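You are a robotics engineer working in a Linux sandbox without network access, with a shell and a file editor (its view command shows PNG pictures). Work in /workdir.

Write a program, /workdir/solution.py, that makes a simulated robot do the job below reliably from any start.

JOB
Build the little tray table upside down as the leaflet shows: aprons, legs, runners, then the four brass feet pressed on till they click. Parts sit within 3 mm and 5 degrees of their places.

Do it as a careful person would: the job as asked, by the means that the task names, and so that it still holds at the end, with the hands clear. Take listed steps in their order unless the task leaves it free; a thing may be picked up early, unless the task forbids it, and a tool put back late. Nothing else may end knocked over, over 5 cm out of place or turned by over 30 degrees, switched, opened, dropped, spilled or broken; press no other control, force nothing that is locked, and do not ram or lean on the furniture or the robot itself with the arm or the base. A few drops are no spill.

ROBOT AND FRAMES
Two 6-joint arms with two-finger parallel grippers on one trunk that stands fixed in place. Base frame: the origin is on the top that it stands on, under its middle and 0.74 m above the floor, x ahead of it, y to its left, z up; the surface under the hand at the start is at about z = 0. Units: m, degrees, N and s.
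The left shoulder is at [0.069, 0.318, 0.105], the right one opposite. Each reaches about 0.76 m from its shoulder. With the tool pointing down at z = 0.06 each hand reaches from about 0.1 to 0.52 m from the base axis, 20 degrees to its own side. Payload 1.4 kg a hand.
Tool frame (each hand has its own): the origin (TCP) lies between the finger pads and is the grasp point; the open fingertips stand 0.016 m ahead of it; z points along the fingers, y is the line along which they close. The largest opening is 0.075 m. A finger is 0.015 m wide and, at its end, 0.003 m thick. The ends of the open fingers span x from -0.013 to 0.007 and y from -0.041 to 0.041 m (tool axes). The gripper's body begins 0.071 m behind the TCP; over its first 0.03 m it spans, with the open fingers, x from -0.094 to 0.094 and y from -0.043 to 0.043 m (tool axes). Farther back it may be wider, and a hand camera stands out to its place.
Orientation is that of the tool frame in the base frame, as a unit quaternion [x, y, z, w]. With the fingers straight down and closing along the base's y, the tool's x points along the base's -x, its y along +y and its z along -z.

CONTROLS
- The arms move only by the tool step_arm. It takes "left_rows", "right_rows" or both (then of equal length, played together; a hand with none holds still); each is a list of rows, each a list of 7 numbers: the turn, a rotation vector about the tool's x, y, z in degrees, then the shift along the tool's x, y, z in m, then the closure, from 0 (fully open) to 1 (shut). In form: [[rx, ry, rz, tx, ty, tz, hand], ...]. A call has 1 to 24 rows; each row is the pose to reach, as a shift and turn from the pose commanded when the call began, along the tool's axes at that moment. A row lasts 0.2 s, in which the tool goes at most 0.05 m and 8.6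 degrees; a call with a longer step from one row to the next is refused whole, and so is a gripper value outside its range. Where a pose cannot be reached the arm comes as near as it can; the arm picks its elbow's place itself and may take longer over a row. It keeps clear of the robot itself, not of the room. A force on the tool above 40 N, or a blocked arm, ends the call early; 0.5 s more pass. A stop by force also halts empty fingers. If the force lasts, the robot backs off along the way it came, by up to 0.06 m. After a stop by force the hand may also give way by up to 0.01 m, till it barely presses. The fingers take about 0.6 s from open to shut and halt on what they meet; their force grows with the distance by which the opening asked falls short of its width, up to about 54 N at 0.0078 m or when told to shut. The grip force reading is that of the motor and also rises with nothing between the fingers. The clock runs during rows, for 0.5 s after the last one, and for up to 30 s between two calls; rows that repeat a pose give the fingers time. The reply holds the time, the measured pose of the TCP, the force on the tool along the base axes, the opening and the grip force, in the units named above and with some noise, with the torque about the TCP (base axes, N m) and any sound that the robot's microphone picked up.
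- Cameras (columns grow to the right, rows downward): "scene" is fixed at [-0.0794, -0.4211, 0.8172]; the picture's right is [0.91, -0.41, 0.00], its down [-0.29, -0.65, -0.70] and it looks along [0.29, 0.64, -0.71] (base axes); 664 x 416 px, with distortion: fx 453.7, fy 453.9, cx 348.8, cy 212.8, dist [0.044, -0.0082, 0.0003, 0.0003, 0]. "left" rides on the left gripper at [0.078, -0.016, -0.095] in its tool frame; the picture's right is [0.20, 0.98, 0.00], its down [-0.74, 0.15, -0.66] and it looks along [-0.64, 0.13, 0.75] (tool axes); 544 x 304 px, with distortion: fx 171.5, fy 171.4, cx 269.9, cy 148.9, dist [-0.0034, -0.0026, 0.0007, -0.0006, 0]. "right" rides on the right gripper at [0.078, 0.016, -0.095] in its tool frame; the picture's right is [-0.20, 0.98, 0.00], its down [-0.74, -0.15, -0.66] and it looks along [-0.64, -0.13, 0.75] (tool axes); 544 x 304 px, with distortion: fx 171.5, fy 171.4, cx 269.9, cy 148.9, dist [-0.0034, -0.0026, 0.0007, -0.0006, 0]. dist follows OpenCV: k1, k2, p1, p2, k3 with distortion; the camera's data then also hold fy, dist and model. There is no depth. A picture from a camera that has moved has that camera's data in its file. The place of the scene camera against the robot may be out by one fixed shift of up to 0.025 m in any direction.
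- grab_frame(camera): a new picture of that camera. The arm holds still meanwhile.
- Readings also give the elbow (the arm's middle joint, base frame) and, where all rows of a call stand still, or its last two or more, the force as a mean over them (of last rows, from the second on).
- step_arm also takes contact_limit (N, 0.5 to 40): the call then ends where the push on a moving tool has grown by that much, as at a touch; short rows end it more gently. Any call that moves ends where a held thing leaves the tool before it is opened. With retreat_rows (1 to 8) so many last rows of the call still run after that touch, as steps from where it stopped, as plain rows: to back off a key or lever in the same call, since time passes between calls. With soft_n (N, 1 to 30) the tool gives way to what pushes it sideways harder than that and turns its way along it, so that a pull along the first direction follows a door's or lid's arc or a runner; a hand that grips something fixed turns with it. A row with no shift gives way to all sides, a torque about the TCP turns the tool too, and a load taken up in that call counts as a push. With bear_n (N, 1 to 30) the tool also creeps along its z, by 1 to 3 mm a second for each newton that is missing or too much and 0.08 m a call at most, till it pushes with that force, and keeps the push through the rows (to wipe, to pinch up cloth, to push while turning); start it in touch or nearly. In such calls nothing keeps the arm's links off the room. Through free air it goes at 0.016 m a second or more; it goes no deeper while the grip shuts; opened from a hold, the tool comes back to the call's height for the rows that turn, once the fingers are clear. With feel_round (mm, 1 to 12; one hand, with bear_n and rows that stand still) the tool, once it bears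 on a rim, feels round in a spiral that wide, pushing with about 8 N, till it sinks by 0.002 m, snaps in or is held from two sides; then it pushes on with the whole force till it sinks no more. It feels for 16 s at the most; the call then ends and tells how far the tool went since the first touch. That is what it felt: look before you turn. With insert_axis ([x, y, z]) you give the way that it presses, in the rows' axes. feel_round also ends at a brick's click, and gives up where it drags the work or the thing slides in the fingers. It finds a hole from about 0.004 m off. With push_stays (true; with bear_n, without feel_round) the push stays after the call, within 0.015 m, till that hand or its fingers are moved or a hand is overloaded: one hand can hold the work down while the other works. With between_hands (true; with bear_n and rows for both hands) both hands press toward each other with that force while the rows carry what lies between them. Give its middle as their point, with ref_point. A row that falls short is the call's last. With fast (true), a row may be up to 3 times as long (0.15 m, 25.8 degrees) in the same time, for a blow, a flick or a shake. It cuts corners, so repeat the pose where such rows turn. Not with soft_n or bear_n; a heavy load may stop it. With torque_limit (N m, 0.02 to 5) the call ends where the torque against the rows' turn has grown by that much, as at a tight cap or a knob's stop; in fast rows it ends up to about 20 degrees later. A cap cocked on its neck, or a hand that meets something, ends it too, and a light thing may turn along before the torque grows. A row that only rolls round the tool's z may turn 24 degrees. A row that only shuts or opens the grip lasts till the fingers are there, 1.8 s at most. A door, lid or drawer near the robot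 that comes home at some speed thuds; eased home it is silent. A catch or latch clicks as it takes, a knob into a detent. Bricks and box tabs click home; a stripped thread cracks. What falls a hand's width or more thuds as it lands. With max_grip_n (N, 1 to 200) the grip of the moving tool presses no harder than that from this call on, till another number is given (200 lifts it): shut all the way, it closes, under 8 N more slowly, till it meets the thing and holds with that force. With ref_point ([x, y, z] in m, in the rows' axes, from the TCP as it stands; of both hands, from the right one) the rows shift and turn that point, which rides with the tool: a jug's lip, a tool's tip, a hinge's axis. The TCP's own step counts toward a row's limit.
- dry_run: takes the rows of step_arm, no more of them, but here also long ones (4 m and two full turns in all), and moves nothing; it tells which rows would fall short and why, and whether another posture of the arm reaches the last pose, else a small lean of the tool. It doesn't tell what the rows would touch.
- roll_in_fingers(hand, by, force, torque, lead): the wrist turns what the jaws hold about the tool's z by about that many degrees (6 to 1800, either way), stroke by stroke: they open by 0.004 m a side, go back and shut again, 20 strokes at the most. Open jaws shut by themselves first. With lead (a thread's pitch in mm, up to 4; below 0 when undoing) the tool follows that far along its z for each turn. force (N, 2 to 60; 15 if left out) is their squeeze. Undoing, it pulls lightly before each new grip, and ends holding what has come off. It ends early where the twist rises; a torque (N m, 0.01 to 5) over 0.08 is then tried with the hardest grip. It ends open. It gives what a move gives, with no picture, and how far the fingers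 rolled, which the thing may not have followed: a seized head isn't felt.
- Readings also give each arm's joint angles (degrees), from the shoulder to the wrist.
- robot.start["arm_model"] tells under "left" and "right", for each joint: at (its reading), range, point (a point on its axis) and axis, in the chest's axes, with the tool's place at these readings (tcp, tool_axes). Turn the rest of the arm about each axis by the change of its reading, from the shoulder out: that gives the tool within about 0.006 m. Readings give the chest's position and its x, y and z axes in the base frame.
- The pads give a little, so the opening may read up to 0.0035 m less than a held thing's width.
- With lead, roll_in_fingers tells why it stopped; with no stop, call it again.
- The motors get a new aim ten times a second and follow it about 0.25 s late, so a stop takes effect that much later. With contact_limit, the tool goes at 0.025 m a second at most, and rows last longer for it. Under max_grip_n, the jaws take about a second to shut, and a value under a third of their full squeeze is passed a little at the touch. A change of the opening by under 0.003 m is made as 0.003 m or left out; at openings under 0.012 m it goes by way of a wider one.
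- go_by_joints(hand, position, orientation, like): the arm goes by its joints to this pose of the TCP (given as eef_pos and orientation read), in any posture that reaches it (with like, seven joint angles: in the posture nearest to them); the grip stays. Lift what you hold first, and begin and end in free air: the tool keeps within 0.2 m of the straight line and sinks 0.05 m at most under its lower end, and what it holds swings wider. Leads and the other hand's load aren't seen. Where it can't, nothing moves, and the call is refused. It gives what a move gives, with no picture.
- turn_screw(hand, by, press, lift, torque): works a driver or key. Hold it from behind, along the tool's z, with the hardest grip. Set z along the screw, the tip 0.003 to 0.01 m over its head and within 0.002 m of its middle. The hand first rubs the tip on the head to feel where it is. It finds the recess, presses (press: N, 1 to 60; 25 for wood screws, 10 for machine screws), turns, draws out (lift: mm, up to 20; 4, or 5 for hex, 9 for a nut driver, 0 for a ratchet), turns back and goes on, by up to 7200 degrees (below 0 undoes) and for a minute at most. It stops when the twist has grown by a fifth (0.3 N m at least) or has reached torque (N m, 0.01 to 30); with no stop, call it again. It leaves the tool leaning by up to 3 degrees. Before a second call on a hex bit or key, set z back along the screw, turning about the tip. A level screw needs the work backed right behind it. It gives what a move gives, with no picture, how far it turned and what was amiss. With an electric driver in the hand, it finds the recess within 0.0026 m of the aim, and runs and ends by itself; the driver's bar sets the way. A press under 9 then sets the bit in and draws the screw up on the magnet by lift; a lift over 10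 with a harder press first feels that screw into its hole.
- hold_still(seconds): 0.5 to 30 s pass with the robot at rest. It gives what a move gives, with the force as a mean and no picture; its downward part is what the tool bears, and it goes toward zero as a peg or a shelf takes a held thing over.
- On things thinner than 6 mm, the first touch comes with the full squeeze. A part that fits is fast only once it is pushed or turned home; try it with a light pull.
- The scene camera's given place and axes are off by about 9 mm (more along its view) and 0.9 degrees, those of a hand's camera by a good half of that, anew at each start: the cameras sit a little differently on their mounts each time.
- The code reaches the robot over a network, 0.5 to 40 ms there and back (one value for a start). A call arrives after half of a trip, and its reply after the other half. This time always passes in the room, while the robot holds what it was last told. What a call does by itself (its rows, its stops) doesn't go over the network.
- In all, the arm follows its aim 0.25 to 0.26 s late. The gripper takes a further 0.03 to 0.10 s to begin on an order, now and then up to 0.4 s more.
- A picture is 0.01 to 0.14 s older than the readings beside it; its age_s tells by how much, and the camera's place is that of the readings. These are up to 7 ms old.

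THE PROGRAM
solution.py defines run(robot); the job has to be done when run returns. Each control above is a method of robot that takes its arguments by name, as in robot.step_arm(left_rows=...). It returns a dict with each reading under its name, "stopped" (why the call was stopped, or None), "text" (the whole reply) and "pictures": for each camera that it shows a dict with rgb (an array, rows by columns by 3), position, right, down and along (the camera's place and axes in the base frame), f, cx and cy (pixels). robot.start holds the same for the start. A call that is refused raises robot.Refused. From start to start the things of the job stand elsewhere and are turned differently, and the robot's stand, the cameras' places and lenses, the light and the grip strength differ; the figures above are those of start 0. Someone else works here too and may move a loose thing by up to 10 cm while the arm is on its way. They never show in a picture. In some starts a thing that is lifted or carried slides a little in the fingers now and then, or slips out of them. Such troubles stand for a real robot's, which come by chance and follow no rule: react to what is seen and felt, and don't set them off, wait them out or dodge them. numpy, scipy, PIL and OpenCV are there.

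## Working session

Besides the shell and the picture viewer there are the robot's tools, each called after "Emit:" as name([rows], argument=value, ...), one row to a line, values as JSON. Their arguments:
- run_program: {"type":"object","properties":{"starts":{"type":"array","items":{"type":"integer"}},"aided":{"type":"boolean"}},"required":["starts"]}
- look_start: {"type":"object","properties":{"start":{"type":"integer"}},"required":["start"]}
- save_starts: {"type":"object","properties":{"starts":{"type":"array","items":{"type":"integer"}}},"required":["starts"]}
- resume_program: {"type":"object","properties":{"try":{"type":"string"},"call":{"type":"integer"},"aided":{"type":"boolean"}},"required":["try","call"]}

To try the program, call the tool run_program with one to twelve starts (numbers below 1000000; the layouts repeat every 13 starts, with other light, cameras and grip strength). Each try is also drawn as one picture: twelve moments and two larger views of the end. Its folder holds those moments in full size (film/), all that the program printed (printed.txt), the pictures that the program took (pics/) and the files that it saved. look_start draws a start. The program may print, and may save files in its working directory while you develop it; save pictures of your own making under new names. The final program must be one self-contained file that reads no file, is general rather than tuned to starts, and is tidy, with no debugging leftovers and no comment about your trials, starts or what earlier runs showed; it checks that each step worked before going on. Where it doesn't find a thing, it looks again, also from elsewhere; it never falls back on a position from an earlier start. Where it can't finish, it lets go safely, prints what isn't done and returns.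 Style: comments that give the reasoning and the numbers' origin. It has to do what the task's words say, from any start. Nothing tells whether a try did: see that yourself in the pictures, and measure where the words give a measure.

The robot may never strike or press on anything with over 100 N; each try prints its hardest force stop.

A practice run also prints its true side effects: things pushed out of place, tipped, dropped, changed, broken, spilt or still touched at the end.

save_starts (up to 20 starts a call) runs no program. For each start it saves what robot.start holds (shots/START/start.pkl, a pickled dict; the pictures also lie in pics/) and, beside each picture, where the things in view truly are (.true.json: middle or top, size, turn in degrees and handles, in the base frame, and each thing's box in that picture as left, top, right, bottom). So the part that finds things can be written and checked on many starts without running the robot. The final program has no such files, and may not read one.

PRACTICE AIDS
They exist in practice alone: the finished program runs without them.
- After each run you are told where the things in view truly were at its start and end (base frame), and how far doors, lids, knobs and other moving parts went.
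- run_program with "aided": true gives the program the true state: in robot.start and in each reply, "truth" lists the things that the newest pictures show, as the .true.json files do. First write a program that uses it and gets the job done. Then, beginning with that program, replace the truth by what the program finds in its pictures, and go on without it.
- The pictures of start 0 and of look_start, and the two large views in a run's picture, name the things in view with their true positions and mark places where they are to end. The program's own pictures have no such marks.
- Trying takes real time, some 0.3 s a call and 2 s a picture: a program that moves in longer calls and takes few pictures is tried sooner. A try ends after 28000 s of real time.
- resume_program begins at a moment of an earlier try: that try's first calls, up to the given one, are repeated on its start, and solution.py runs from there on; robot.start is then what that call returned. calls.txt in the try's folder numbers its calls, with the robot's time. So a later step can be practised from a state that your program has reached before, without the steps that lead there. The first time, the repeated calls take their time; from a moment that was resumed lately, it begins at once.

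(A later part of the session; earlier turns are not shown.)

```bash
cd /workdir; sed -n 1,340p src/h_*.py
```

```text
# ------------------------------------------------------------------------------------- the job

NUDGE = spread((0, 0, 3), (3, 3, 0))                # a part on the bench that isn't quite where it was seen
TOP_NUDGE = spread((0, 0, 1), (2, 2, 0))
SLIDE = spread((0, 2.5, 0), (1.5, 0, 3))            # a part in the pads: mostly down, and about the line of closing
LEAN = spread((0.25, 0.25, 0), (0.2, 0.2, 0))       # a leg has play in its pocket: about 0.5 mm at the peg
HOVER, BACK_OFF = 0.003, 0.04
TALLEST = 0.125                                     # a leg on its rail; the hands stay above it while they search

# Rings of viewpoints round each arm's base: radii to try, the tool's tilt and spin, and the swings.
INNER_RINGS = (((0.17,), 12, 30, range(75, -76, -50)), ((0.29,), 16, 30, range(-62, 76, 33)))
OUTER_RING = (((0.4, 0.36, 0.32), 8, 85, range(-45, 56, 25)),)


class Lost(Trouble):
    """A thing isn't where it was."""


class Job:
    def __init__(self, robot):
        self.robot, self.rng, self.kinds = robot, np.random.default_rng(0), kinds()
        self.arms = [Arm(robot, side) for side in SIDES]
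        self.arms[0].other, self.arms[1].other = self.arms[::-1]
        self.scene, self.top = Scene(self.arms), None
        self.surveys = self.setbacks = 0
        self.stale, self.regrasp = True, False      # whether a new survey is due, and a new grasp
        self.release = FULL_WIDTH                   # the opening that lets the held part go
        self.failures = np.zeros((0, 4, 4))         # poses of the tool at which a step has failed

    # What is where

    @property
    def held(self):
        return self.arms[0].held or self.arms[1].held

    def parts(self, shape, parent):
        return [thing for thing in self.scene.things if thing.shape is shape and thing.parent is parent]

    def kind_of(self, part):
        return next(kind for kind in self.kinds if kind.shape is part.shape)

    def free_places(self, kind):
        taken = [part.local[:3, 3] for part in self.parts(kind.shape, self.top)] if self.top else []
        return [place for place in kind.places if all(norm(place[:3, 3] - spot) > 0.02 for spot in taken)]

    def obstacles(self, *skip):
        """The bench, the pole and the arms' feet, and all things but these."""
        boxes = [(shift(z=-1), (2, 2, 1)), (shift(), (0.025, 0.025, 1)), (shift(), (0.05, 0.05, 0.08))]
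        boxes += [(arm.base() @ shift(z=-0.05), (0.04, 0.04, 0.07)) for arm in self.arms]
        return boxes + [box for thing in self.scene.things if thing not in skip for box in thing.boxes()]

    def surroundings(self, arm, floor):
        """What a travelling arm keeps away from: also the other arm, and all below the floor's height."""
        return Boxes(arm.other.bulk(arm.other.q) + self.obstacles(arm.held) + [(shift(), (2, 2, floor))])

    # Getting about

    def travel(self, arm, aim, floor=0.04):
        """Go round everything to a joint aim; the usual floor clears the trays' rims and racks."""
        arm.resync()
        arm.lag, arm.lag_looks = np.zeros(6), 0
        arm.glide(arm.route(aim, self.surroundings(arm, floor), self.rng))

    def travel_to_first(self, arm, aims, floor=0.04):
        """Go to the first of these joint aims that is in range and well clear.  Tells whether there was one."""
        aims = np.array(aims)
        gaps = clearance(self.surroundings(arm, floor), arm.balls(aims)).min(0)
        usable = aims[(arm.slacks(aims).min(-1) > -0.5 * DEG) & (gaps > 0.015)]
        if len(usable):
            self.travel(arm, usable[0], floor)
        return len(usable) > 0

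    def park(self, arm):
        aim = np.array([90 * SIDES[arm.side], -5, 80, 80, 0, 0]) * DEG
        if np.abs(arm.aim - aim).max() > 2 * DEG:
            self.travel(arm, aim, floor=0.075)

    def rise(self, arm, height):
        """Straight up, as far as that is in range without leaning, then on up."""
        goal, path = shift(z=height) @ arm.pose, straight(arm.pose, shift(z=height) @ arm.pose, 10)
        upright = path[np.cumprod(arm.room(path) > -DEG) > 0]
        if 0 < len(upright) < len(path):
            arm.go(upright[-1])
        arm.go(goal if len(upright) == len(path) else arm.leaning(goal))

    # Looking

    def view(self, arm):
        view = View(self.robot.grab_frame(camera=arm.side)["pictures"][arm.side], arm, arm.width)
        arm.q = view.q
        return view

    def look(self, arm, measure_held=False, may_slide=True):
        """Take a picture and measure the top in it, and whether the held part has slid.

        The held part always looks the same, so measuring it again and again would only pile up
        the errors of its model.
        """
        view = self.view(arm)
        view.mask_gripper()
        self.scene.begin(view)
        view.top_fit = self.scene.observe(view, self.top, TOP_NUDGE, quality=0.45)
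        if arm.held:
            into = adjoint(inv(arm.held.local) @ self.pads(arm))
            fit = self.scene.observe(view, arm.held, into @ SLIDE @ into.T if may_slide else None, only_moves=not measure_held)
            note("SLID", fit.change * SC, fit.quality) if fit.good and np.any(fit.extra) else None
        return view

    def pads(self, arm):
        """The tool frame, turned about the line of closing till its z runs along the held part's."""
        x, _, z, _ = arm.held.local[:, Z]
        return turn(Y, np.arctan2(x, z))

    def look_from_aside(self, arm, part, tool):
        """Look from behind this pose of the tool and turned aside, which shows what a view along the part hides."""
        middle, aims = shift(*part.pose[:3, 3]), []
        for back in (0.06, 0.09, 0.13):
            both = [middle @ turn(Z, angle * DEG) @ inv(middle) @ tool @ shift(z=-back) for angle in (45, -45)]
            aims += sorted((arm.joints_for(arm.leaning(pose)) for pose in both), key=lambda aim: abs(aim[5]))
        self.travel_to_first(arm, aims)
        return self.look(arm)

    def check(self, view, part, move=NUDGE):
        """Measure a part in a view.  Raises Lost if neither its edges nor its colour are there."""
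        fit = self.scene.observe(view, part, part.own(move), quality=0.3)
        tint, area = tint_cover(view, part)
        note("check", part.shape.name, fit.points, fit.quality, fit.good, tint / (area + 1), area)
        seen = tint >= SEARCHES[part.shape].least_share * area
        if area > 60 and not (seen or fit.good and fit.quality > 0.5):
            raise Lost(f"a {part.shape.name} isn't where it was")
        return fit

    # Finding everything

    def wake(self):
        """Get both hands up, and measure how each camera sits by the look of its open fingers."""
        for arm in self.arms:
            self.rise(arm, 0.05)
            arm.glide([arm.raised(arm.q[0])])
            self.travel(arm, arm.raised(SIDES[arm.side] * 70 * DEG), TALLEST)
            self.scene.observe(self.view(arm), Thing(fingers_shape(FULL_WIDTH), np.eye(4), arm))

    def look_round(self, rings):
        """Views from rings round both arms; each survey after the first takes them from other places."""
        views = []
        self.surveys += rings is INNER_RINGS
        for arm in self.arms:
            side, sign = SIDES[arm.side], -(-1) ** self.surveys * (1 if rings is INNER_RINGS else -1)
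            self.park(arm.other)
            if not arm.held:
                arm.grip(0.004)         # shut fingers hide less
            for radii, tilt, spin, swings in rings:
                for swing in np.array(swings) + self.rng.uniform(-15, 15) * (self.surveys > 1):
                    ring = arm_base(arm.side) @ turn(Z, side * swing * DEG) @ shift(radii, 0, 0.135 if arm.held else 0.075)
                    aims, sign = solve(arm.base(), ring @ tool_pose(0, tilt * DEG)), -sign
                    aims[:, 3] = np.minimum(aims[:, 3], HIGHEST[3] - 2 * DEG)
                    aims[:, 4:] = sign * side * np.array([8, -spin]) * DEG
                    if self.travel_to_first(arm, aims, TALLEST):
                        views.append(self.view(arm))
                        views[-1].mask_gripper()
                        if arm.held:
                            views[-1].open[silhouette(views[-1], arm.held.boxes())] = 0
            self.park(arm)
            if arm.bench_colour is None:
                arm.bench_colour = bench_colour([view for view in views if view.arm is arm])
        return views

    def look_closely(self, spot):
        """Views of a spot from four sides, as low and as near as the nearer arm can get."""
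        arm, views = min(self.arms, key=lambda arm: norm((arm.base() - spot)[:3, 3])), []
        x, y, _ = (spot - arm.base())[:3, 3]
        back, tilt, aside = grid((0.05, 0.075, 0.1, 0.14), (15, 0, -15), (0, 15, -15)).T
        arm.grip(FULL_WIDTH)
        for heading in np.arctan2(y, x) + np.array([-100, -35, 35, 100]) * DEG:
            tools = shift(*spot[:3, 3]) @ tool_pose(heading + aside * DEG, tilt * DEG) @ shift(z=-back)
            if self.travel_to_first(arm, [arm.joints_for(arm.leaning(tool)) for tool in tools]):
                views.append(self.view(arm))
                views[-1].mask_gripper()
        self.park(arm)
        return views

    def find_top(self, survey):
        """Find the top anew.  If it has been moved, what is already set in it moves along."""
        def measure_at(pose):
            if pose is not old:
                self.top.local = min(pose, pose @ turn(Z, np.pi), key=lambda T: norm(twist(inv(old) @ T)[:3]))
            self.scene.filter.loosen(self.top, TOP_NUDGE if pose is old else SEARCHES[TOP].cov)
            return survey.measure(self.top)

        def quality_at(pose):
            with self.scene.tentatively():
                return measure_at(pose) + 0.1 * (pose is old)

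        if self.top is None:
            self.top, = survey.find({TOP: 1}) or [None]
            if self.top is None:
                raise Lost("the top is nowhere to be seen")
        else:
            old = self.top.local
            with self.scene.tentatively():
                self.top.local = shift(z=-1)        # out of the way of the search
                poses = survey.likely(TOP, 1)
            measure_at(max([old, *poses], key=quality_at))

    def take_stock(self):
        """Look the whole bench over and find all that is loose on it afresh."""
        def lacking(kind):
            return len(kind.places) - sum(thing.shape is kind.shape for thing in self.scene.things)

        survey = Survey(self.scene, self.look_round(INNER_RINGS))
        hints = [thing for thing in self.scene.things if thing.parent is None and thing is not self.top]
        for thing in hints:
            self.scene.remove(thing)
        self.find_top(survey)
        survey.find({LEAFLET: 1, BASKET: 1}, hints)
        survey.views += self.look_round(OUTER_RING)         # this one comes near the leaflet
        survey.find({LEG_TRAY: 1, APRON_TRAY: 1}, hints)
        # A part that slipped from the fingers over its place may have fallen in.
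        kind = self.next_kind()
        hints += [Thing(kind.shape, self.top.pose @ place) for place in self.free_places(kind) if self.setbacks]
        # Glare hides colours, so a fitted part counts as knocked out only if it turns up elsewhere.
        faint = [part for part in self.scene.things if part.parent is self.top and part.shape is not FOOT
                 and np.divide(*survey.cover(part)) < 0.15]
        for tint in PART_TINTS:
            survey.find({kind.shape: lacking(kind) + sum(part.shape is kind.shape for part in faint)
                         for kind in self.kinds if kind.shape.tint == tint},
                        hints, self.look_closely if self.surveys > 1 else None)
        for part in faint:
            if lacking(self.kind_of(part)) < 0:
                self.scene.remove(part)
        survey.square_up([leg for leg in self.parts(LEG, None) if leg.pose[Z, 3] < 0.008])
        for part in self.parts(kind.shape, None):
            if kind.shape is not FOOT and self.seat(kind, part) is not None:
                self.scene.attach(part, self.top)
        self.stale = False

    # Choosing the next move

    def next_kind(self):
        """The first of the leaflet's steps that isn't done."""
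        return next((kind for kind in self.kinds if self.free_places(kind)), None)

    def choose(self, kind):
        """The easiest move for a part of this kind that the robot accepts."""
        loose = [self.held] if self.held else self.parts(kind.shape, None)
        if not loose:
            raise Lost(f"no {kind.shape.name} is in sight")
        # First comes a foot that stands on a peg without having clicked, then what has fallen and may be in the way.
        for parts in ([part for part in loose if self.seat(kind, part) is not None],
                      [part for part in loose if part.fallen], loose):
            while parts and (move := min(self.moves(kind, parts), key=lambda move: move.cost)).cost < np.inf:
                if all(step.arm.accepts(tool) for step in (move, move.follow) if step for tool in step.tools):
                    return move
        raise Trouble(f"no {kind.shape.name} can be brought to its place")

    def effort(self, arm, tools, widths, skip=None, lift=0.022, also=()):
        """The strain at these tool poses.  What has failed isn't soon tried again within 1 cm and 20 degrees."""
        apart = np.abs((tools[..., None, :3, :] - self.failures[:, :3]) / (0.3, 0.3, 0.3, 0.01)).max((-1, -2))
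        return strain(arm, tools, lift, widths, Boxes([*also, *self.obstacles(skip, self.held)])) + 4 * (apart < 1).sum(-1)

    def moves(self, kind, parts):
        """Moves into the table and, if those are hard, moves that lead to a new grasp."""
        def taking(arm, pose, skip=None):
            return self.effort(arm, pose @ kind.grasps, kind.openings, skip) + kind.dislike

        def putting(arm, pose, grasps, lift=0.022):
            if grasps is kind.grasps:
                return self.effort(arm, pose @ grasps, kind.openings, lift=lift) + kind.dislike
            return self.effort(arm, pose @ grasps, self.release, lift=lift)

        def into_table(arm, grasps):
            return [(place, putting(arm, self.top.pose @ place, grasps, kind.entry + HOVER)) for place in self.free_places(kind)]

        def best(puts, top=None):
            for (arm, part), take in takes.items():
                for goal, put in puts[arm]:
                    k = (take.min(0) + put.min(0)).argmin()
                    first, last = take[:, k].argmin(), put[:, k].argmin()
                    cost = take[first, k] + put[last, k] + 50 * (self.regrasp and top is not None)
                    yield Move(cost, arm, part, grasps[first, k], kind.openings[k], kind.thickness,
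                               goal @ kind.turns[last] @ inv(kind.turns[first]), top)

        if self.held:
            grasps, takes = kind.turns[:, None] @ inv(self.held.local), {(self.held.parent, self.held): np.zeros((1, 1))}
        else:
            grasps, takes = kind.grasps, {(arm, part): taking(arm, part.pose, part) for arm in self.arms for part in parts}
        arms = {arm for arm, _ in takes}
        moves = list(best({arm: into_table(arm, grasps) for arm in arms}, self.top))
        if min(move.cost for move in moves) > 8:
            # For each arm and grasp, the least that it costs to bring a part home with it.
            home = {arm: np.min([put for _, put in into_table(arm, kind.grasps)], (0, 1)) for arm in self.arms}
            stops = {arm: [] for arm in arms}
            for spot in self.spots(kind):
                onward = min((taking(arm, spot) + home[arm]).min() for arm in self.arms)
                for arm in arms:
                    stops[arm].append((spot, putting(arm, spot, grasps) + onward + 2))
            moves += best(stops)
            if self.held and min(move.cost for move in moves) > 40:
                moves += [*self.handovers(kind, home[self.held.parent.other]), *self.landings()]
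        stuck = min(move.cost for move in moves) == np.inf
        return moves + [move for part in parts if (part.fallen or stuck) and not self.held for move in self.rescues(part)]

    def rescues(self, part):
        """Ways to take up a fallen part; how to stand it up is planned once it is held."""
        for arm, (grasps, openings, dislike, thickness) in itertools.product(self.arms, fallen_grasps(part)):
            if len(grasps):
                costs = self.effort(arm, part.pose @ grasps, openings, part) + dislike + 10
                yield Move(costs.min(), arm, part, grasps[costs.argmin()], openings[costs.argmin()], thickness)

    def handovers(self, kind, home):
        """Ways to hold the part in the air, upright or nearly, for the other hand.  A foot has no room for two."""
        part, giver, taker = self.held, self.held.parent, self.held.parent.other
        x, y, z, heading, dip = grid(np.arange(0.15, 0.46, 0.05), np.arange(-0.25, 0.26, 0.05), (0.06, 0.1, 0.14, 0.18),
                                     np.arange(0, 360, 15) * DEG, (0, 12 * DEG, 24 * DEG)).T
        ahead = inv(part.local)[:3, Z]
        goals = shift(x, y, z) @ turn(Z, heading) @ turn(Y, dip) @ turn(Z, -np.arctan2(ahead[Y], ahead[X]))
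        tools = goals @ inv(part.local)
        room = np.min([giver.room(tools), giver.room(tools @ shift(z=-BACK_OFF)),
                       taker.room(lifted(goals[:, None] @ kind.grasps[:, len(TILTS) // 2], 0.03)).max(1)], 0)
        usable = (room > 4 * DEG) & (kind.shape is not FOOT)
        goals, tools = goals[usable], tools[usable]
        costs = self.effort(giver, tools, self.release, lift=0, also=[(shift(), (2, 2, 0.03))]) + (z / 0.05 + dip / 0.15)[usable]
        costs[clearance(Boxes(self.obstacles(part)), placed(goals, shape_balls(part.shape))).min(0) < 0.025] = np.inf
        for k in [k for k in np.argsort(costs)[:30] if costs[k] < np.inf]:
            bulk = [(pose, np.add(half, 0.012)) for pose, half in giver.bulk(giver.joints_for(tools[k]))]
            take = self.effort(taker, goals[k] @ kind.grasps, kind.openings, lift=0.05, also=bulk) + kind.dislike + np.minimum(home, 15)
            at = np.unravel_index(take.argmin(), take.shape)
            follow = Move(0, taker, part, kind.grasps[at], kind.openings[at[1]], kind.thickness, goals[k])
            yield Move(costs[k] + take[at], giver, part, inv(part.local), None, None, goals[k], follow=follow)

    def landings(self):
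        """Ways to put down a part that is held awkwardly, anywhere near its arm and with the hand at any slant.

        Upright is best.  Failing that, a foot is to tip toward standing, and other parts are to lie low.
        """
        part, arm, others = self.held, self.held.parent, Boxes(self.obstacles(self.held)[1:])
        spots = shift(*grid(np.arange(0.1, 0.5, 0.04), np.arange(-0.6, 0.61, 0.04)).T)
        spots[:, Z, 3] = self.scene.ground(spots)
        free, out = others.distance(spots[:, :3, 3]).min(0), norm((spots - arm.base())[:, :2, 3])
        usable = (free > 0.025) & (out > 0.16) & (out < 0.42)
```

```bash
cd /workdir; sed -n 341,700p src/h_*.py
```

```text
        spots, crowding = (spots[usable] @ turn(Z, np.arange(0, 360, 30) * DEG)[:, None]).reshape(-1, 4, 4), np.tile(0.1 / free[usable], 12)
        poses = turn(Y, np.arange(0, 360, 3) * DEG) @ inv(self.pads(arm)) @ part.local
        points = np.vstack([part.shape.sharp[:, 0], carry(inv(part.local), grid((-0.007, 0.007), (0,), (FINGERTIP + 0.002,)))])
        middles, tilts = (poses @ part.shape.middle)[:, :3, 3], np.arccos(poses[:, Z, Z].clip(-1, 1))
        heights = middles[:, Z] - carry(poses, points)[..., Z].min(1)
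        poses = shift(*(UP * heights[:, None] - middles).T) @ poses
        dislikes = 10 + np.where(tilts < 2 * DEG, 0, np.maximum(tilts / DEG - 24, 3) / 3 if part.shape is FOOT else 30 + heights / 0.002)
        least = np.inf
        for k in np.argsort(dislikes):
            if dislikes[k] < least - 2 and (poses[k] @ inv(part.local))[Z, Z] < -0.3:
                goals = spots @ poses[k]
                costs = self.effort(arm, goals @ inv(part.local), self.release) + dislikes[k] + crowding
                costs[clearance(others, placed(goals, shape_balls(part.shape))).min(0) < 0.005] = np.inf
                if part.shape is FOOT and tilts[k] > 45 * DEG:      # it will have to be taken again, from its closed end
                    again = spots @ tool_pose(0, np.sign(poses[k, X, Z]) * -33 * DEG) @ turn(Z, (0, np.pi))[:, None]
                    costs += 10 * (np.max([arm.room(again).max(0) for arm in self.arms], 0) < 5 * DEG)
                least = min(least, costs.min())
                yield Move(costs.min(), arm, part, inv(part.local), None, None, goals[costs.argmin()])

    def spots(self, kind, count=16):
        """Clear spots between the arms, on the bench or in a tray."""
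        x, y, yaw = grid(np.arange(0.1, 0.4, 0.02), np.arange(-0.2, 0.21, 0.04), (0, 90 * DEG)).T
        poses = shift(x, y) @ turn(Z, yaw)
        poses[:, Z, 3] = self.scene.ground(poses)
        gaps = clearance(Boxes(self.obstacles(self.held)[1:]), placed(poses, shape_balls(kind.shape))).min(0)
        order = np.argsort(np.hypot(x - 0.15, y) - 4 * np.minimum(gaps, 0.03))
        return poses[order][(gaps[order] > 0.01) & (poses[order, Z, 3] < TOP_HEIGHT)][:count]

    # Picking

    def approach(self, arm, part, grasp, height):
        """Measure a part from aside and from above, and line the tool up at that height over a grasp."""
        def over(height):
            return arm.leaning(lifted(part.pose @ grasp, height))

        self.scene.filter.loosen(part, part.own(spread((0, 0, 0.7), (2, 2, 1.5))))
        self.check(self.look_from_aside(arm, part, part.pose @ grasp), part)
        self.travel(arm, arm.joints_for(over(0.08 if part.shape is LEG and not part.fallen else 0.05)))
        for _ in range(3):
            arm.go(over(height), settle=True)
            self.check(self.look(arm), part)
            arm.learn_lag()
            miss = (arm.pose - over(height))[:2, 3]
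            note("over part", miss / MM)
            if norm(miss) < 0.003:
                break

    def pick(self, kind, move):
        arm, part, giver = move.arm, move.part, move.part.parent
        arm.grip(move.opening)
        self.approach(arm, part, move.grasp, 0.032)
        for _ in range(2):
            arm.go(part.pose @ move.grasp, settle=True)
            self.scene.observe(self.look(arm), part, part.own(NUDGE), quality=0.3)
            miss = (arm.pose - part.pose @ move.grasp)[:3, 3]
            note("at part", miss / MM)
            if miss[Z] > 0.004:
                raise Trouble(f"something is in the fingers' way at a {kind.shape.name}")
            arm.learn_lag()
            if norm(miss) < 0.0012:
                break
        self.close_on(move)
        if giver:
            giver.held = None
            giver.grip(self.release)
            giver.go(giver.pose @ shift(z=-BACK_OFF))
        # A hold from any other side than the usual one is only for moving the part.
        self.regrasp = abs(move.grasp[Z, Y]) > 0.1 or move.grasp[Z, Z] > -np.cos(32 * DEG)
        self.release = max(move.opening, move.thickness + kind.openings[0] - kind.thickness)
        self.rise(arm, 0.04)
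        self.look(arm, measure_held=True, may_slide=part.shape is not FOOT)

    def close_on(self, move):
        """The pads centre the part and square it up; a round one keeps its turn."""
        arm, part, grasp, giver = move.arm, move.part, move.grasp, move.part.parent
        self.scene.attach(part, arm)        # from the first touch on it goes along with the hand
        arm.held = part
        arm.grip(0)
        if abs(arm.width - move.thickness + 0.001) > 0.003:     # the pads give by about 1 mm
            self.let_go(arm, move.opening, giver)
            raise Lost(f"the fingers missed a {part.shape.name}")
        pads, kept = self.pads(arm), np.diag([0, 1, part.shape in (LEG, FOOT), 1, 0, 1])
        into = adjoint(inv(part.local) @ pads)
        part.local = pads @ delta(kept @ twist(inv(pads) @ part.local @ grasp @ pads)) @ inv(grasp @ pads)
        self.scene.attach(part, arm, into @ kept @ np.linalg.inv(into),
                          into @ spread((0.4, 0.15, 0.45), (0.3, 0.4, 0.3)) @ into.T)

    def hand_over(self, kind, move):
        """Hold the part upright in the air, where the other hand picks it like any other."""
        arm, part = move.arm, move.part
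        self.travel(arm, arm.joints_for(move.goal @ inv(part.local)))
        arm.play(arm.settling(arm.aim))
        self.scene.filter.loosen(part, spread(1, 1))
        self.pick(kind, move.follow)

    # Putting in

    def offset(self, part, place):
        """The part's pose as seen from its place."""
        return inv(self.top.pose @ place) @ part.pose

    def corner_offsets(self, kind, part, place):
        return carry(self.offset(part, place), kind.corners) - kind.corners

    def seat(self, kind, part):
        """The free place at which a part sits within what the job allows, if there is one."""
        for place, like in itertools.product(self.free_places(kind), kind.turns):
            corners = self.corner_offsets(kind, part, place @ like)
            change = twist(self.offset(part, place @ like))
            # A foot stands up to 3 mm higher till it is pressed.
            if norm(change[:3]) < 8 * DEG and norm(change[3:5]) < 0.003 and np.abs(corners[:, Z]).max() < 0.0045:
                return place
        return None

    def over(self, arm, place, height):
        return self.top.pose @ place @ shift(z=height) @ inv(arm.held.local)

    def sight_place(self, arm, kind, place, **how):
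        """Look at a place.  Gives it as it truly is: for runners and feet, moved along with the legs' pegs."""
        view = self.look(arm, **how)
        if view.top_fit.points > 40 and view.top_fit.quality < 0.28:      # in glare 0.45, at a wrong place under 0.2
            raise Lost("the top isn't where it was")
        leans = []
        for leg in self.parts(LEG, self.top) if kind.shape in (RUNNER, FOOT) else ():
            if (np.abs((inv(place) @ leg.local)[:2, 3]) < kind.corners[0, :2]).all():
                self.scene.filter.loosen(leg, LEAN)
                self.scene.observe(view, leg, 16 * LEAN)
                peg = (leg.local @ shift(z=LEG_HEIGHT))[:2, 3]
                leans.append(np.clip(peg - np.sign(peg) * (LEG_X, LEG_Y), -0.004, 0.004))
                note("peg", leans[-1] / MM)
        return shift(*np.mean(leans or [(0, 0)], 0)) @ place

    def shake_through(self, arm, kind, place, heights, sway=0.0):
        """Go through these heights with a shake, swaying and twisting by so much.  Gives the height reached."""
        k = np.arange(len(heights))
        sways = shift(sway * np.cos(k), sway * np.sin(k)) @ turn(Z, sway / kind.corners[0, X] * np.sin(0.7 * k))
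        aims = np.array([arm.joints_for(self.over(arm, place @ T, height)) for T, height in zip(sways, heights)])
        aims += arm.shake(aims[0]) * 1.5 * (-1.0) ** k[:, None]
        arm.play(np.vstack([aims, arm.joints_for(self.over(arm, place, heights[-1]))]))
        note("lowered", twist(self.offset(arm.held, place)) * SC)
        return self.offset(arm.held, place)[Z, 3]

    def work_in(self, arm, kind, goal):
        """Line the held part up by sight and ease it down.  Gives the place as it was last seen.

        If it sticks, it is tried on a widening spiral, and turned either way by its play.
        """
        part, foot = arm.held, kind.shape is FOOT
        self.travel(arm, arm.joints_for(arm.leaning(self.over(arm, goal, kind.entry + 0.025))))
        # Little of a held foot shows, and that mirrors all round it: only if it sticks is a slide believed.
        place = self.sight_place(arm, kind, goal, measure_held=kind.shape.tint == LIGHT_WOOD, may_slide=not foot)
        level = kind.entry
        for attempt, play in enumerate((0, 0, 1, -1, 0, 1, -1, 2, -2, 0)):
            radius, may_slide = 0.0009 * np.sqrt(max(attempt - 1, 0)), not foot or attempt > 1
            aside = (shift(radius * np.cos(2.4 * attempt), radius * np.sin(2.4 * attempt))
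                     @ turn(Z, play * 0.0006 / kind.corners[0, X]))
            for _ in range(3):
                arm.go(self.over(arm, place @ aside, level + HOVER), settle=True)
                place = self.sight_place(arm, kind, goal, may_slide=may_slide)
                arm.learn_lag()
                note("seen", attempt, twist(self.offset(part, place @ aside)) * SC)
                if norm(self.corner_offsets(kind, part, place @ aside)[:, :2]).max() < 0.0012:
                    break
            heights = np.linspace(level + HOVER, level - 0.005, 12)
            if self.shake_through(arm, kind, place @ aside, heights, 0.0007 * (attempt > 0)) < level - 0.002:
                self.shake_through(arm, kind, place, np.linspace(level - 0.005, 0 if foot else -0.004, 6 + int(level / 0.003)))
            self.look(arm, may_slide=may_slide)
            corners = self.corner_offsets(kind, part, place)
            height, astray = corners[:, Z].max(), norm(corners[:, :2].mean(0))
            note("down", twist(self.offset(part, place)) * SC, height / MM)
            # A foot stands up to 2.5 mm high on its peg, and over 5 mm on the peg's edge.
            if height < (0.004 if foot else 0.0035) and astray < 0.0025 + 0.0003 * attempt:
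                return place
            level = GROOVE_DEPTH if kind.shape is LEG and height < 0.02 else kind.entry
            self.shake_through(arm, kind, place, np.linspace(min(height, level), level + HOVER, 6))
        raise Trouble(f"a {kind.shape.name} won't go in")

    def insert(self, kind, move):
        arm, part = move.arm, move.part
        arm.snapped = False
        place = self.work_in(arm, kind, move.goal)
        if kind.shape is FOOT:
            # Once pressed it may stick fast enough to lift the leg, so it is let go whatever happens.
            self.press_home(arm, part, place, self.over(arm, place, -0.001))
            self.let_go(arm, self.release)
        else:
            self.let_go(arm, self.release)
            self.check(self.look_from_aside(arm, part, move.tools[-1]), part, spread(2, 3))
            note("released", twist(self.offset(part, place)) * SC, self.seat(kind, part) is not None)
        self.tick_off(arm, kind, part, place)

    def press_foot(self, kind, move):
        """A foot that stands on its peg but hasn't clicked is pressed home with the shut fingertips."""
        arm, part, place = move.arm, move.part, self.seat(kind, move.part)
        touch = shift(z=FOOT_HEIGHT - (move.grasp @ shift(z=FINGERTIP))[Z, 3]) @ move.grasp
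        arm.grip(0.003)
        arm.snapped = False
        self.approach(arm, part, touch, 0.008)
        arm.go(part.pose @ touch, 0.002)
        self.press_home(arm, part, place, part.pose @ touch)
        arm.glide([arm.q])
        self.rise(arm, 0.03)
        self.tick_off(arm, kind, part, place)

    def press_home(self, arm, part, place, tool):
        """Press a foot ever harder till it clicks; that takes 12 to 26 N, and the robot stops at 40.

        The legs stand loose and tip over at 1 cm, so the aim is moved against any lean.
        """
        point, aside = (self.top.pose @ place)[:3, 3], np.zeros(2)
        for newtons in (10, 14, 18, 22, 26, 30, 33):
            with contextlib.suppress(Trouble):
                arm.press(shift(*aside) @ tool, point, newtons)
            lean = (carry(arm.pose @ inv(tool), point[None])[0] - point)[:2]
            note("press", newtons, lean / MM, (arm.pose - tool)[Z, 3] / MM, arm.reply[arm.side + "_ft_force"], arm.snapped)
            if arm.snapped or norm(lean) > 0.005:
                break
            aside -= 0.7 * lean

    def tick_off(self, arm, kind, part, place):
        """Count a part as fitted if it is seen to be seated or, for a foot, was heard to click."""
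        if not (arm.snapped if kind.shape is FOOT else self.seat(kind, part) is not None):
            raise Trouble(f"a {kind.shape.name} isn't seated")
        self.scene.attach(part, self.top)
        if kind.shape is FOOT:
            part.local = place
        self.setbacks = 0

    def put_down(self, kind, move):
        arm, part = move.arm, move.part
        self.travel(arm, arm.joints_for(arm.leaning(shift(z=0.04) @ move.goal @ inv(part.local))))
        self.look(arm, may_slide=part.shape is not FOOT)
        for height, stride in ((0.006, 0.005), (-0.003, 0.002)):
            arm.go(shift(z=height) @ move.goal @ inv(part.local), stride, settle=height < 0)
            note("put", twist(inv(move.goal) @ part.pose) * SC)
            if (part.pose - move.goal)[Z, 3] > max(height, 0) + 0.006:
                raise Trouble("something is in the way on the bench")
        self.let_go(arm, self.release)
        if move.goal[Z, Z] < np.cos(2 * DEG):       # it has tipped over and must be found again
            self.scene.remove(part)
            self.stale = True

    def let_go(self, arm, opening, keeper=None):
        """Take the push off, open, and rise."""
        part, arm.held, self.regrasp = arm.held, None, self.regrasp and bool(keeper)
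        self.scene.attach(part, keeper, cov=spread(0.7, 0.7))
        arm.glide([arm.q])
        arm.grip(opening)
        self.rise(arm, 0.065 if part.shape is LEG else 0.03)

    # The whole of it

    def recover(self, trouble):
        """Get the hands clear.  What is still held gets a new grasp, unless it is the top that was missed."""
        self.setbacks += 1
        self.stale = True
        for arm in sorted(self.arms, key=lambda arm: bool(arm.held)):
            if arm.held and arm.width < 0.004:
                self.scene.remove(arm.held)
                arm.held = None
            if arm.pose[Z, 3] < 0.2:
                self.rise(arm, 0.05)
        self.regrasp = bool(self.held) and (self.regrasp or not isinstance(trouble, Lost))
        if self.held and not self.regrasp:
            self.find_top(Survey(self.scene, self.look_round(INNER_RINGS)))

    def step(self, kind):
        move = self.choose(kind)
        note("MOVE", kind.shape.name, move.arm.side, "held" if move.arm.held else "", move.part.pose[:3, 3] / MM, "" if move.goal is None else move.goal[:3, 3] / MM, "final" if move.final else "hand over" if move.follow else "", move.cost, twist(inv(tool_pose(0, 0)) @ move.grasp) * SC, (move.opening or 0) / MM)
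        if self.held:
            action = self.insert if move.final else self.hand_over if move.follow else self.put_down
        else:
            action = self.pick if self.seat(kind, move.part) is None else self.press_foot
        try:
            self.park(move.arm.other)
            action(kind, move)
        except Trouble as trouble:
            if not isinstance(trouble, Lost) or move.follow:
                self.failures = np.concatenate([self.failures, move.tools[:1]])
            raise

    def build(self):
        """Work till the table stands, or till one step has failed five times over."""
        self.wake()
        trouble = None
        for _ in range(80):         # about 30 moves are needed
            try:
                if trouble:
                    self.recover(trouble)
                trouble = None
                if self.stale and not self.held:
                    self.take_stock()
                if self.next_kind() is None:
                    return
                self.step(self.next_kind())
            except (Trouble, self.robot.Refused) as error:
                print("Setback:", error)
                note("SETBACK", error)
                trouble = error
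                if self.setbacks >= 5:
                    return

    def finish(self):
        """Set down what is still held, take the hands away, and tell what isn't done."""
        for arm in self.arms:
            with contextlib.suppress(Trouble, self.robot.Refused):
                if arm.pose[Z, 3] < 0.2:
                    self.rise(arm, 0.05)
                if arm.held:
                    kind = self.kind_of(arm.held)
                    self.park(arm.other)
                    self.regrasp = True
                    moves = [move for move in self.moves(kind, [arm.held]) if not (move.final or move.follow)]
                    self.put_down(kind, min(moves, key=lambda move: move.cost))
                self.park(arm)
        missing = [f"{len(self.free_places(kind))} x {kind.shape.name}" for kind in self.kinds if self.free_places(kind)]
        print("Not fitted: " + ", ".join(missing) if missing else "The table is built.")


def run(robot):
    job = Job(robot)
    job.build()
    job.finish()
```

Emit:
run_program(starts=[53,54], aided=true)

```text
start 53: the program ran to its end; ended at 891 s after 365 calls; force stops 0; side effects: soban foot0 is still touched; picture: runs/019_start53/film.png
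truly, at the start (base frame, m): tray table top middle [0.297, 0.127, 0.009], turned -95.0 degrees; long apron middle [0.367, -0.171, 0.021], turned -93.0 degrees; short apron middle [0.277, -0.166, 0.021], turned -93.0 degrees; foot runner middle [0.268, 0.491, 0.011], turned -89.0 degrees; long apron middle [0.412, -0.174, 0.021], turned -93.0 degrees; short apron middle [0.322, -0.168, 0.021], turned -93.0 degrees; foot runner middle [0.196, -0.12, 0.019], turned 81.0 degrees; forked leg middle [0.375, 0.55, 0.064], turned -90.0 degrees; forked leg middle [0.375, 0.48, 0.064], turned -90.0 degrees; forked leg middle [0.375, 0.41, 0.064], turned -90.0 degrees; forked leg middle [0.375, 0.34, 0.064], turned -90.0 degrees; brass foot middle [0.301, 0.608, 0.007], turned 86.0 degrees; brass foot middle [0.165, 0.39, 0.007], turned -131.0 degrees; brass foot middle [0.34, 0.448, 0.012], turned -93.0 degrees; brass foot middle [0.452, 0.425, 0.007], turned -15.0 degrees; patchwork cloth middle [0.329, -0.433, 0.024], its own corners [[0.332, -0.445, 0.006], [0.3, -0.549, 0.006], [0.359, -0.396, 0.031], [0.298, -0.38, 0.014]], 15% lying open
truly, at the end (base frame, m): tray table top middle [0.297, 0.127, 0.009], turned -95.0 degrees; long apron middle [0.367, -0.171, 0.021], turned -93.0 degrees; short apron middle [0.277, -0.166, 0.021], turned -93.0 degrees; foot runner middle [0.268, 0.491, 0.011], turned -89.0 degrees; long apron middle [0.412, -0.174, 0.021], turned -93.0 degrees; short apron middle [0.322, -0.168, 0.021], turned -93.0 degrees; foot runner middle [0.196, -0.12, 0.019], turned 81.0 degrees; forked leg middle [0.375, 0.55, 0.064], turned -90.0 degrees; forked leg middle [0.375, 0.479, 0.064], turned -93.0 degrees; forked leg middle [0.375, 0.41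, 0.064], turned -90.0 degrees; forked leg middle [0.15, 0.039, 0.059], turned 0.0 degrees; brass foot middle [0.105, 0.599, 0.023], turned 129.0 degrees; brass foot middle [0.165, 0.39, 0.007], turned -131.0 degrees; brass foot middle [0.34, 0.448, 0.012], turned -93.0 degrees; brass foot middle [0.452, 0.425, 0.007], turned -15.0 degrees; leg tray middle [0.31, 0.445, 0.012], turned -90.0 degrees
Not fitted: 2 x long apron, 2 x short apron, 4 x leg, 2 x runner, 4 x foot

start 54: the program ran to its end; ended at 3703 s after 1471 calls; force stops 0; side effects: soban foot2 on the floor; soban foot3 on the floor; picture: runs/019_start54/film.png
truly, at the start (base frame, m): tray table top middle [0.315, -0.204, 0.009], turned -12.0 degrees; long apron middle [0.36, -0.465, 0.021], turned -90.0 degrees; short apron middle [0.27, -0.465, 0.021], turned -90.0 degrees; foot runner middle [0.163, 0.016, 0.017], turned 54.0 degrees; long apron middle [0.405, -0.465, 0.021], turned -90.0 degrees; short apron middle [0.475, -0.461, 0.016], turned -89.0 degrees; foot runner middle [0.163, -0.474, 0.017], turned 157.0 degrees; forked leg middle [0.367, 0.251, 0.064], turned -90.0 degrees; forked leg middle [0.367, 0.181, 0.064], turned -90.0 degrees; forked leg middle [0.368, 0.111, 0.064], turned -90.0 degrees; forked leg middle [0.368, 0.041, 0.064], turned -90.0 degrees; brass foot middle [0.404, 0.245, 0.012], turned 163.0 degrees; brass foot middle [0.328, 0.093, 0.012], turned -5.0 degrees; brass foot middle [0.313, 0.19, 0.012], turned -62.0 degrees; brass foot middle [0.464, 0.066, 0.007], turned 39.0 degrees; apron tray middle [0.31, -0.465, 0.008], turned -90.0 degrees
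truly, at the end (base frame, m): tray table top middle [0.315, -0.204, 0.009], turned -12.0 degrees; long apron middle [0.358, -0.465, 0.021], turned -90.0 degrees; short apron middle [0.421, -0.226, 0.027], turned 79.0 degrees; foot runner middle [0.162, 0.017, 0.017], turned 55.0 degrees; long apron middle [0.329, -0.14, 0.027], turned 168.0 degrees; short apron middle [0.456, -0.254, 0.004], turned 81.0 degrees; foot runner middle [0.163, -0.474, 0.017], turned 157.0 degrees; forked leg middle [0.248, -0.041, 0.059], turned 91.0 degrees; forked leg middle [0.367, 0.181, 0.064], turned -89.0 degrees; forked leg middle [0.368, 0.111, 0.064], turned -89.0 degrees; forked leg middle [0.369, 0.044, 0.064], turned -92.0 degrees; brass foot middle [0.393, 0.218, 0.012], turned 169.0 degrees; brass foot middle [0.328, 0.093, 0.012], turned -5.0 degrees; apron tray middle [0.31, -0.465, 0.008], turned -90.0 degrees; flat bamboo basket middle [0.305, -0.745, 0.018], turned -90.0 degrees; patchwork cloth middle [0.329, -0.733, 0.024], its own corners [[0.332, -0.745, 0.006], [0.3, -0.849, 0.006], [0.359, -0.696, 0.031], [0.298, -0.68, 0.014]], 15% lying open
Not fitted: 2 x long apron, 1 x short apron, 4 x leg, 2 x runner, 4 x foot
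```

```bash
cd /workdir/dev; cat L; W=230 ./L 019_start53 | grep -v -E "^ *[0-9]+ (check|over part|at part|hole)" | head -120
```

```text
#!/bin/bash
# L run [from to] : the log without fits
grep -v "^        fit\|^      pic\| slide " /workdir/runs/$1/log.txt | awk -v a=${2:-0} -v b=${3:-99999} '$1>=a && $1<=b' | cut -c1-${W:-150}
  53   70.9 found top [293.45 128.22   0.  ] [ 0.  0. 10.] 0.84 0.92 283.68 False
  53   70.9 found basket [ 304. -450.    0.] [ 0.  0. 10.] 1.0 0.68 255.14 False
  53   70.9 found leaflet [509.75 133.33   0.02] [ 0.  0. 10.] 0.52 0.58 172.02 False
  83  148.3 found leg tray [302.4  445.65  -0.71] [ 0.  0. 10.] 0.52 0.29 36.31 False
  83  148.3 found apron tray [ 308.63 -166.69   -0.6 ] [ 0.  0. 10.] 0.47 0.25 33.06 False
  83  148.3 found runner [ 187.51 -118.56   12.58] [ 0.   -0.01 10.  ] 0.69 0.83 91.15 False
  83  148.3 found runner [260.33 491.75   3.89] [-0.02  0.1  10.  ] 0.74 0.68 70.53 False
  83  148.3 found long apron [ 359.26 -170.61    4.7 ] [-0.05 -0.05 10.  ] 0.62 0.66 57.44 False
  83  148.3 found long apron [ 403.82 -174.04    5.38] [-0.02 -0.07 10.  ] 0.65 0.65 53.27 False
  83  148.3 found short apron [ 268.65 -164.23    4.7 ] [-0.05 -0.03 10.  ] 0.71 0.58 53.04 False
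  83  148.3 found short apron [ 314.25 -167.53    4.58] [-0.03 -0.05 10.  ] 0.64 0.6 45.11 False
  83  148.3 found leg [367.63 550.47   4.35] [-0.03 -0.03 10.  ] 0.69 0.68 42.84 False
  83  148.3 found leg [366.85 481.48   4.15] [-0.01 -0.01 10.  ] 0.74 0.66 40.74 False
  83  148.3 found leg [366.67 411.73   4.57] [ 0.   -0.03 10.  ] 0.66 0.63 36.76 False
  83  148.3 found leg [366.35 342.49   4.63] [-0.   -0.02 10.  ] 0.61 0.57 32.85 False
  83  148.3 found foot [157.68 390.6   -0.47] [-0.02  0.   10.  ] 0.79 0.4 14.81 False
  83  148.3 found foot [331.87 449.01   3.87] [ 0.01  0.   10.  ] 0.81 0.33 10.19 False
  83  148.3 found foot [292.82 608.43  -0.43] [ 0.01  0.01 10.  ] 0.78 0.21 6.35 False
  83  148.3 found foot [444.68 426.21  -0.91] [-0. -0. 10.] 0.65 0.21 4.47 False
  83  148.3 stock cpu 51 toN baN leN leN apN ruN ruN loN loN shN shN foN foN foN foN leN leN leN leN 
  83  148.3 MOVE leg left  [366.94 340.99   4.55] [ 82. -66.  11.] final 0.06 [  0.    5.    0.   -0.    0.  -73.5] 30.0
  86  183.6 check leg 123 0.5 True 0.62 1192.0
  89  190.5 check leg 130 0.48 True 0.65 2236.0
  89  190.5 over part [ 0.99 -0.62]
  91  194.6 at part [0.305  0.1045 0.45  ]
  96  205.2 DROPPED leg 25 27 [361.53 205.63  60.84]
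  97  206.2 SETBACK slipped (injected)
 139  262.1 found basket [ 304. -450.    0.] [ 0.  0. 10.] 1.0 0.59 310.41 True
 139  262.1 found leaflet [509.96 132.3    0.18] [-0.04 -0.02 10.  ] 0.7 0.6 236.37 True
 169  333.7 found leg tray [302.11 445.81  -1.31] [-0.01  0.01 10.  ] 0.53 0.28 46.21 True
 169  333.7 found apron tray [ 309.03 -167.22   -0.85] [ 0.    0.04 10.  ] 0.51 0.26 43.7 True
 169  333.7 found long apron [ 359.18 -171.26    4.68] [-0.01 -0.13 10.  ] 0.7 0.65 83.11 True
 169  333.7 found runner [260.3  491.62   4.31] [ 0.02  0.07 10.  ] 0.69 0.59 68.07 True
 169  333.7 found runner [ 186.92 -118.81   13.12] [-0.02 -0.02 10.  ] 0.67 0.68 67.82 True
 169  333.7 found short apron [ 314.2  -168.06    4.54] [-0.02 -0.11 10.  ] 0.7 0.62 66.29 True
 169  333.7 found long apron [ 404.14 -174.29    4.79] [-0.01 -0.16 10.  ] 0.66 0.61 65.74 True
 169  333.7 found short apron [ 269.03 -164.95    4.75] [-0.04 -0.07 10.  ] 0.66 0.6 57.16 True
 169  333.7 found leg [367.59 411.17   4.75] [-0.02  0.04 10.  ] 0.7 0.64 69.06 True
 169  333.7 found leg [367.23 480.88   5.15] [-0.02 -0.01 10.  ] 0.63 0.63 51.34 True
 169  333.7 found leg [367.38 550.89   4.65] [-0.    0.03 10.  ] 0.66 0.69 47.66 True
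 181  386.6 fallen leg [422. 186.  11.] 41/0.44 40/0.43 40/0.43 40/0.43 35/0.38 34/0.36 34/0.36 27/0.29
 191  434.3 fallen leg [  12. -866.   26.] 0/0.00 0/0.00 0/0.08 0/0.00 0/0.00 0/0.00 0/0.09 0/0.08
 191  434.3 found leg [372.27 213.21  33.06] [-1.1   9.65 -2.37] 0.44 0.76 40.69 False
 191  434.3 found foot [332.44 448.4    4.21] [ 0.02  0.02 10.  ] 0.73 0.29 14.02 True
 191  434.3 found foot [157.61 390.49  -0.28] [-0.03  0.01 10.  ] 0.81 0.32 12.98 True
 191  434.3 found foot [443.95 426.57  -0.32] [ 0.   -0.01 10.  ] 0.73 0.15 6.44 True
 191  434.3 found foot [292.96 608.78  -0.35] [ 0.03  0.03 10.  ] 0.73 0.17 4.47 True
 191  434.3 stock cpu 152 toN baN leN leN apN loN ruN ruN shN loN shN leN foN foN foN foN leN leN leN 
 191  434.3 TRUTH forked leg [0.43, 0.185, 0.019] 104 err [ 1. -2.  0.] tilt 104 
 191  434.3 MOVE leg left  [372.28 213.13  33.05]   19.66 [ 76.58 -76.58  64.26  -0.    10.83 -18.09] 34.0
 195  472.6 check leg 168 0.38 True 0.88 2385.0
 198  478.6 check leg 128 0.38 True 0.93 2349.0
 198  478.6 over part [0.74 0.74]
 200  483.1 at part [-0.25  0.19 -0.92]
 203  485.8 MOVE leg left held [372.35 213.5   68.42] [200.  50. 140.] hand over 37.74 [ 76.5  -76.33  64.48   0.     9.87 -18.03] 0.0
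 209  504.6 check leg 150 0.46 True 0.71 1588.0
 212  512.8 check leg 146 0.51 True 0.9 2515.0
 212  512.8 over part [2.95 0.61]
 214  516.5 check leg 145 0.57 True 0.89 2507.0
 214  516.5 over part [-0.9  -0.73]
 216  521.0 at part [ 0.87 -0.36 -0.54]
 221  526.2 MOVE leg right held [199.39  50.44 178.65] [140.  40.   0.]  3.27 [ -7.89  -7.71 -89.77  -0.33  -0.68 -73.14] 30.0
 226  537.8 put [0.39 0.13 0.07 0.37 0.3  8.33]
 227  541.9 put [ 0.47 -0.11 -0.11  0.36  0.48  1.1 ]
 230  546.1 MOVE foot left  [292.95 608.77  -0.19] [ 82. -66. 119.] final 2.27 [  3.93   3.93 -89.94  -0.     1.39 -18.96] 30.0
 235  557.7 check foot 43 0.71 True 0.35 497.0
 238  563.6 check foot 44 0.85 True 0.46 633.0
 238  563.6 over part [ 1.09 -0.79]
 240  567.8 at part [-0.4876  0.0064  0.549 ]
 245  576.3  !! step_arm thud, thud None
 245  576.3 DROPPED foot 16 24 [386.9  381.94 178.31]
 246  577.2 SETBACK slipped (injected)
 288  634.2 found basket [ 304. -450.    0.] [ 0.  0. 10.] 1.0 0.68 291.94 True
 288  634.2 found leaflet [508.06 130.99   2.23] [-0.09 -0.03 10.  ] 0.59 0.6 243.8 True
 318  707.6 found leg tray [301.84 445.83  -1.12] [-0.02  0.01 10.  ] 0.53 0.29 45.02 True
 318  707.6 found apron tray [ 308.92 -167.5    -1.28] [ 0.01  0.05 10.  ] 0.46 0.26 38.29 True
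 318  707.6 found runner [ 187.31 -119.03   12.67] [-0.01 -0.04 10.  ] 0.68 0.81 103.71 True
 318  707.6 found runner [260.2  491.68   4.38] [ 0.02  0.02 10.  ] 0.75 0.63 83.7 True
 318  707.6 found long apron [ 359.08 -170.66    4.52] [-0.02 -0.16 10.  ] 0.68 0.65 72.1 True
 318  707.6 found long apron [ 404.25 -173.61    4.24] [-0.03 -0.2  10.  ] 0.63 0.64 62.06 True
 318  707.6 found short apron [ 268.78 -164.83    4.41] [-0.03 -0.09 10.  ] 0.66 0.6 53.53 True
 318  707.6 found short apron [ 313.92 -167.79    4.4 ] [ 0.   -0.14 10.  ] 0.68 0.61 51.85 True
 318  707.6 found leg [367.18 551.61   5.  ] [-0.02 -0.04 10.  ] 0.64 0.69 54.33 True
 318  707.6 found leg [141.37  39.87   0.48] [ 0.02  0.06 10.  ] 0.72 0.69 51.53 True
 318  707.6 found leg [367.09 411.07   4.5 ] [-0.01 -0.04 10.  ] 0.68 0.58 45.48 True
 318  707.6 found leg [366.63 480.73   4.52] [ 0.02 -0.   10.  ] 0.57 0.63 33.8 True
 318  707.6 found foot [157.49 390.62  -0.41] [-0.03  0.02 10.  ] 0.81 0.37 15.64 True
 318  707.6 found foot [331.39 449.21   4.15] [ 0.03  0.03 10.  ] 0.62 0.25 8.27 True
 318  707.6 found foot [444.66 426.59  -1.22] [ 0.01 -0.   10.  ] 0.72 0.19 5.62 True
 333  771.0 fallen foot [346. 488.  11.] 9/0.63 10/0.72 7/0.45 6/0.39 6/0.40 5/0.33 5/0.37 4/0.30
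 333  771.0 hole 0.03 0.56 0.43
 333  771.0 hole -0.17 0.66 0.36
 333  771.0 hole 0.36 0.82 0.27
 333  771.0 hole 0.04 0.38 0.68
 333  771.0 hole 0.05 0.3 0.82
 333  771.0 hole 0.41 0.61 0.41
 333  771.0 hole 0.44 0.92 0.19
 333  771.0 hole 0.45 0.78 0.19
 333  771.0 found foot [348.42 487.06  16.25] [ -0.02   0.04 -10.  ] 0.72 0.25 10.23 False
 333  771.0 stock cpu 56 toN baN leN leN apN ruN ruN loN loN shN shN leN foN foN foN foN leN leN leN 
 333  771.0 TRUTH brass foot [0.354, 0.487, 0.012] 180 err [ 4. -1. -1.] tilt 180 
 333  771.0 MOVE foot left  [347.25 487.28  17.09]   52.87 [-104.09  104.09   37.89    0.     -9.64    4.99] 30.0
 336  793.7 check foot 54 0.66 True 0.46 529.0
 339  800.5 check foot 53 0.72 True 0.48 792.0
 339  800.5 over part [-0.95 -2.14]
 341  804.9 at part [ 0.2531  0.0168 -0.4774]
 344  807.5 MOVE foot left held [346.73 486.4   54.46] [ 94.4  523.23   9.81]  36.62 [-103.32  104.7    37.6     0.06   -9.31    4.28] 0.0
 348  827.0 put [-0.55  0.2   0.05  0.58 -6.82 -2.27]
 349  831.1 put [-0.14 -0.45  0.08 -0.61 -7.23 -2.46]
 349  831.1 SETBACK something is in the way on the bench
 350  833.2 MOVE foot left held [ 93.76 523.77  64.63] [ 94.4  563.23   9.81]  36.82 [-103.32  104.7    37.6     0.06   -9.31    4.28] 0.0
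 353  847.2 put [-0.46  0.    0.13  0.73 -7.32 -2.32]
 354  851.4 put [-0.27 -0.52  0.16 -0.37 -7.23 -2.42]
 354  851.4 SETBACK something is in the way on the bench
 355  853.5 MOVE foot left held [ 92.38 564.69  64.06] [ 93.54 600.     9.81]  36.97 [-103.32  104.7    37.6     0.06   -9.31    4.28] 0.0
 358  867.1 put [-0.64  0.29  0.41  0.24 -6.92 -1.71]
 359  871.3 put [ 0.43 -0.78  0.22 -2.19 -8.3  -1.41]
 359  871.3 SETBACK something is in the way on the bench
 363  887.2 put [-0.32 -0.13  0.11  0.01 -7.05 -1.79]
 364  891.3 put [ 1.09 -0.61 -0.11 -0.87 -9.41 -1.83]
```

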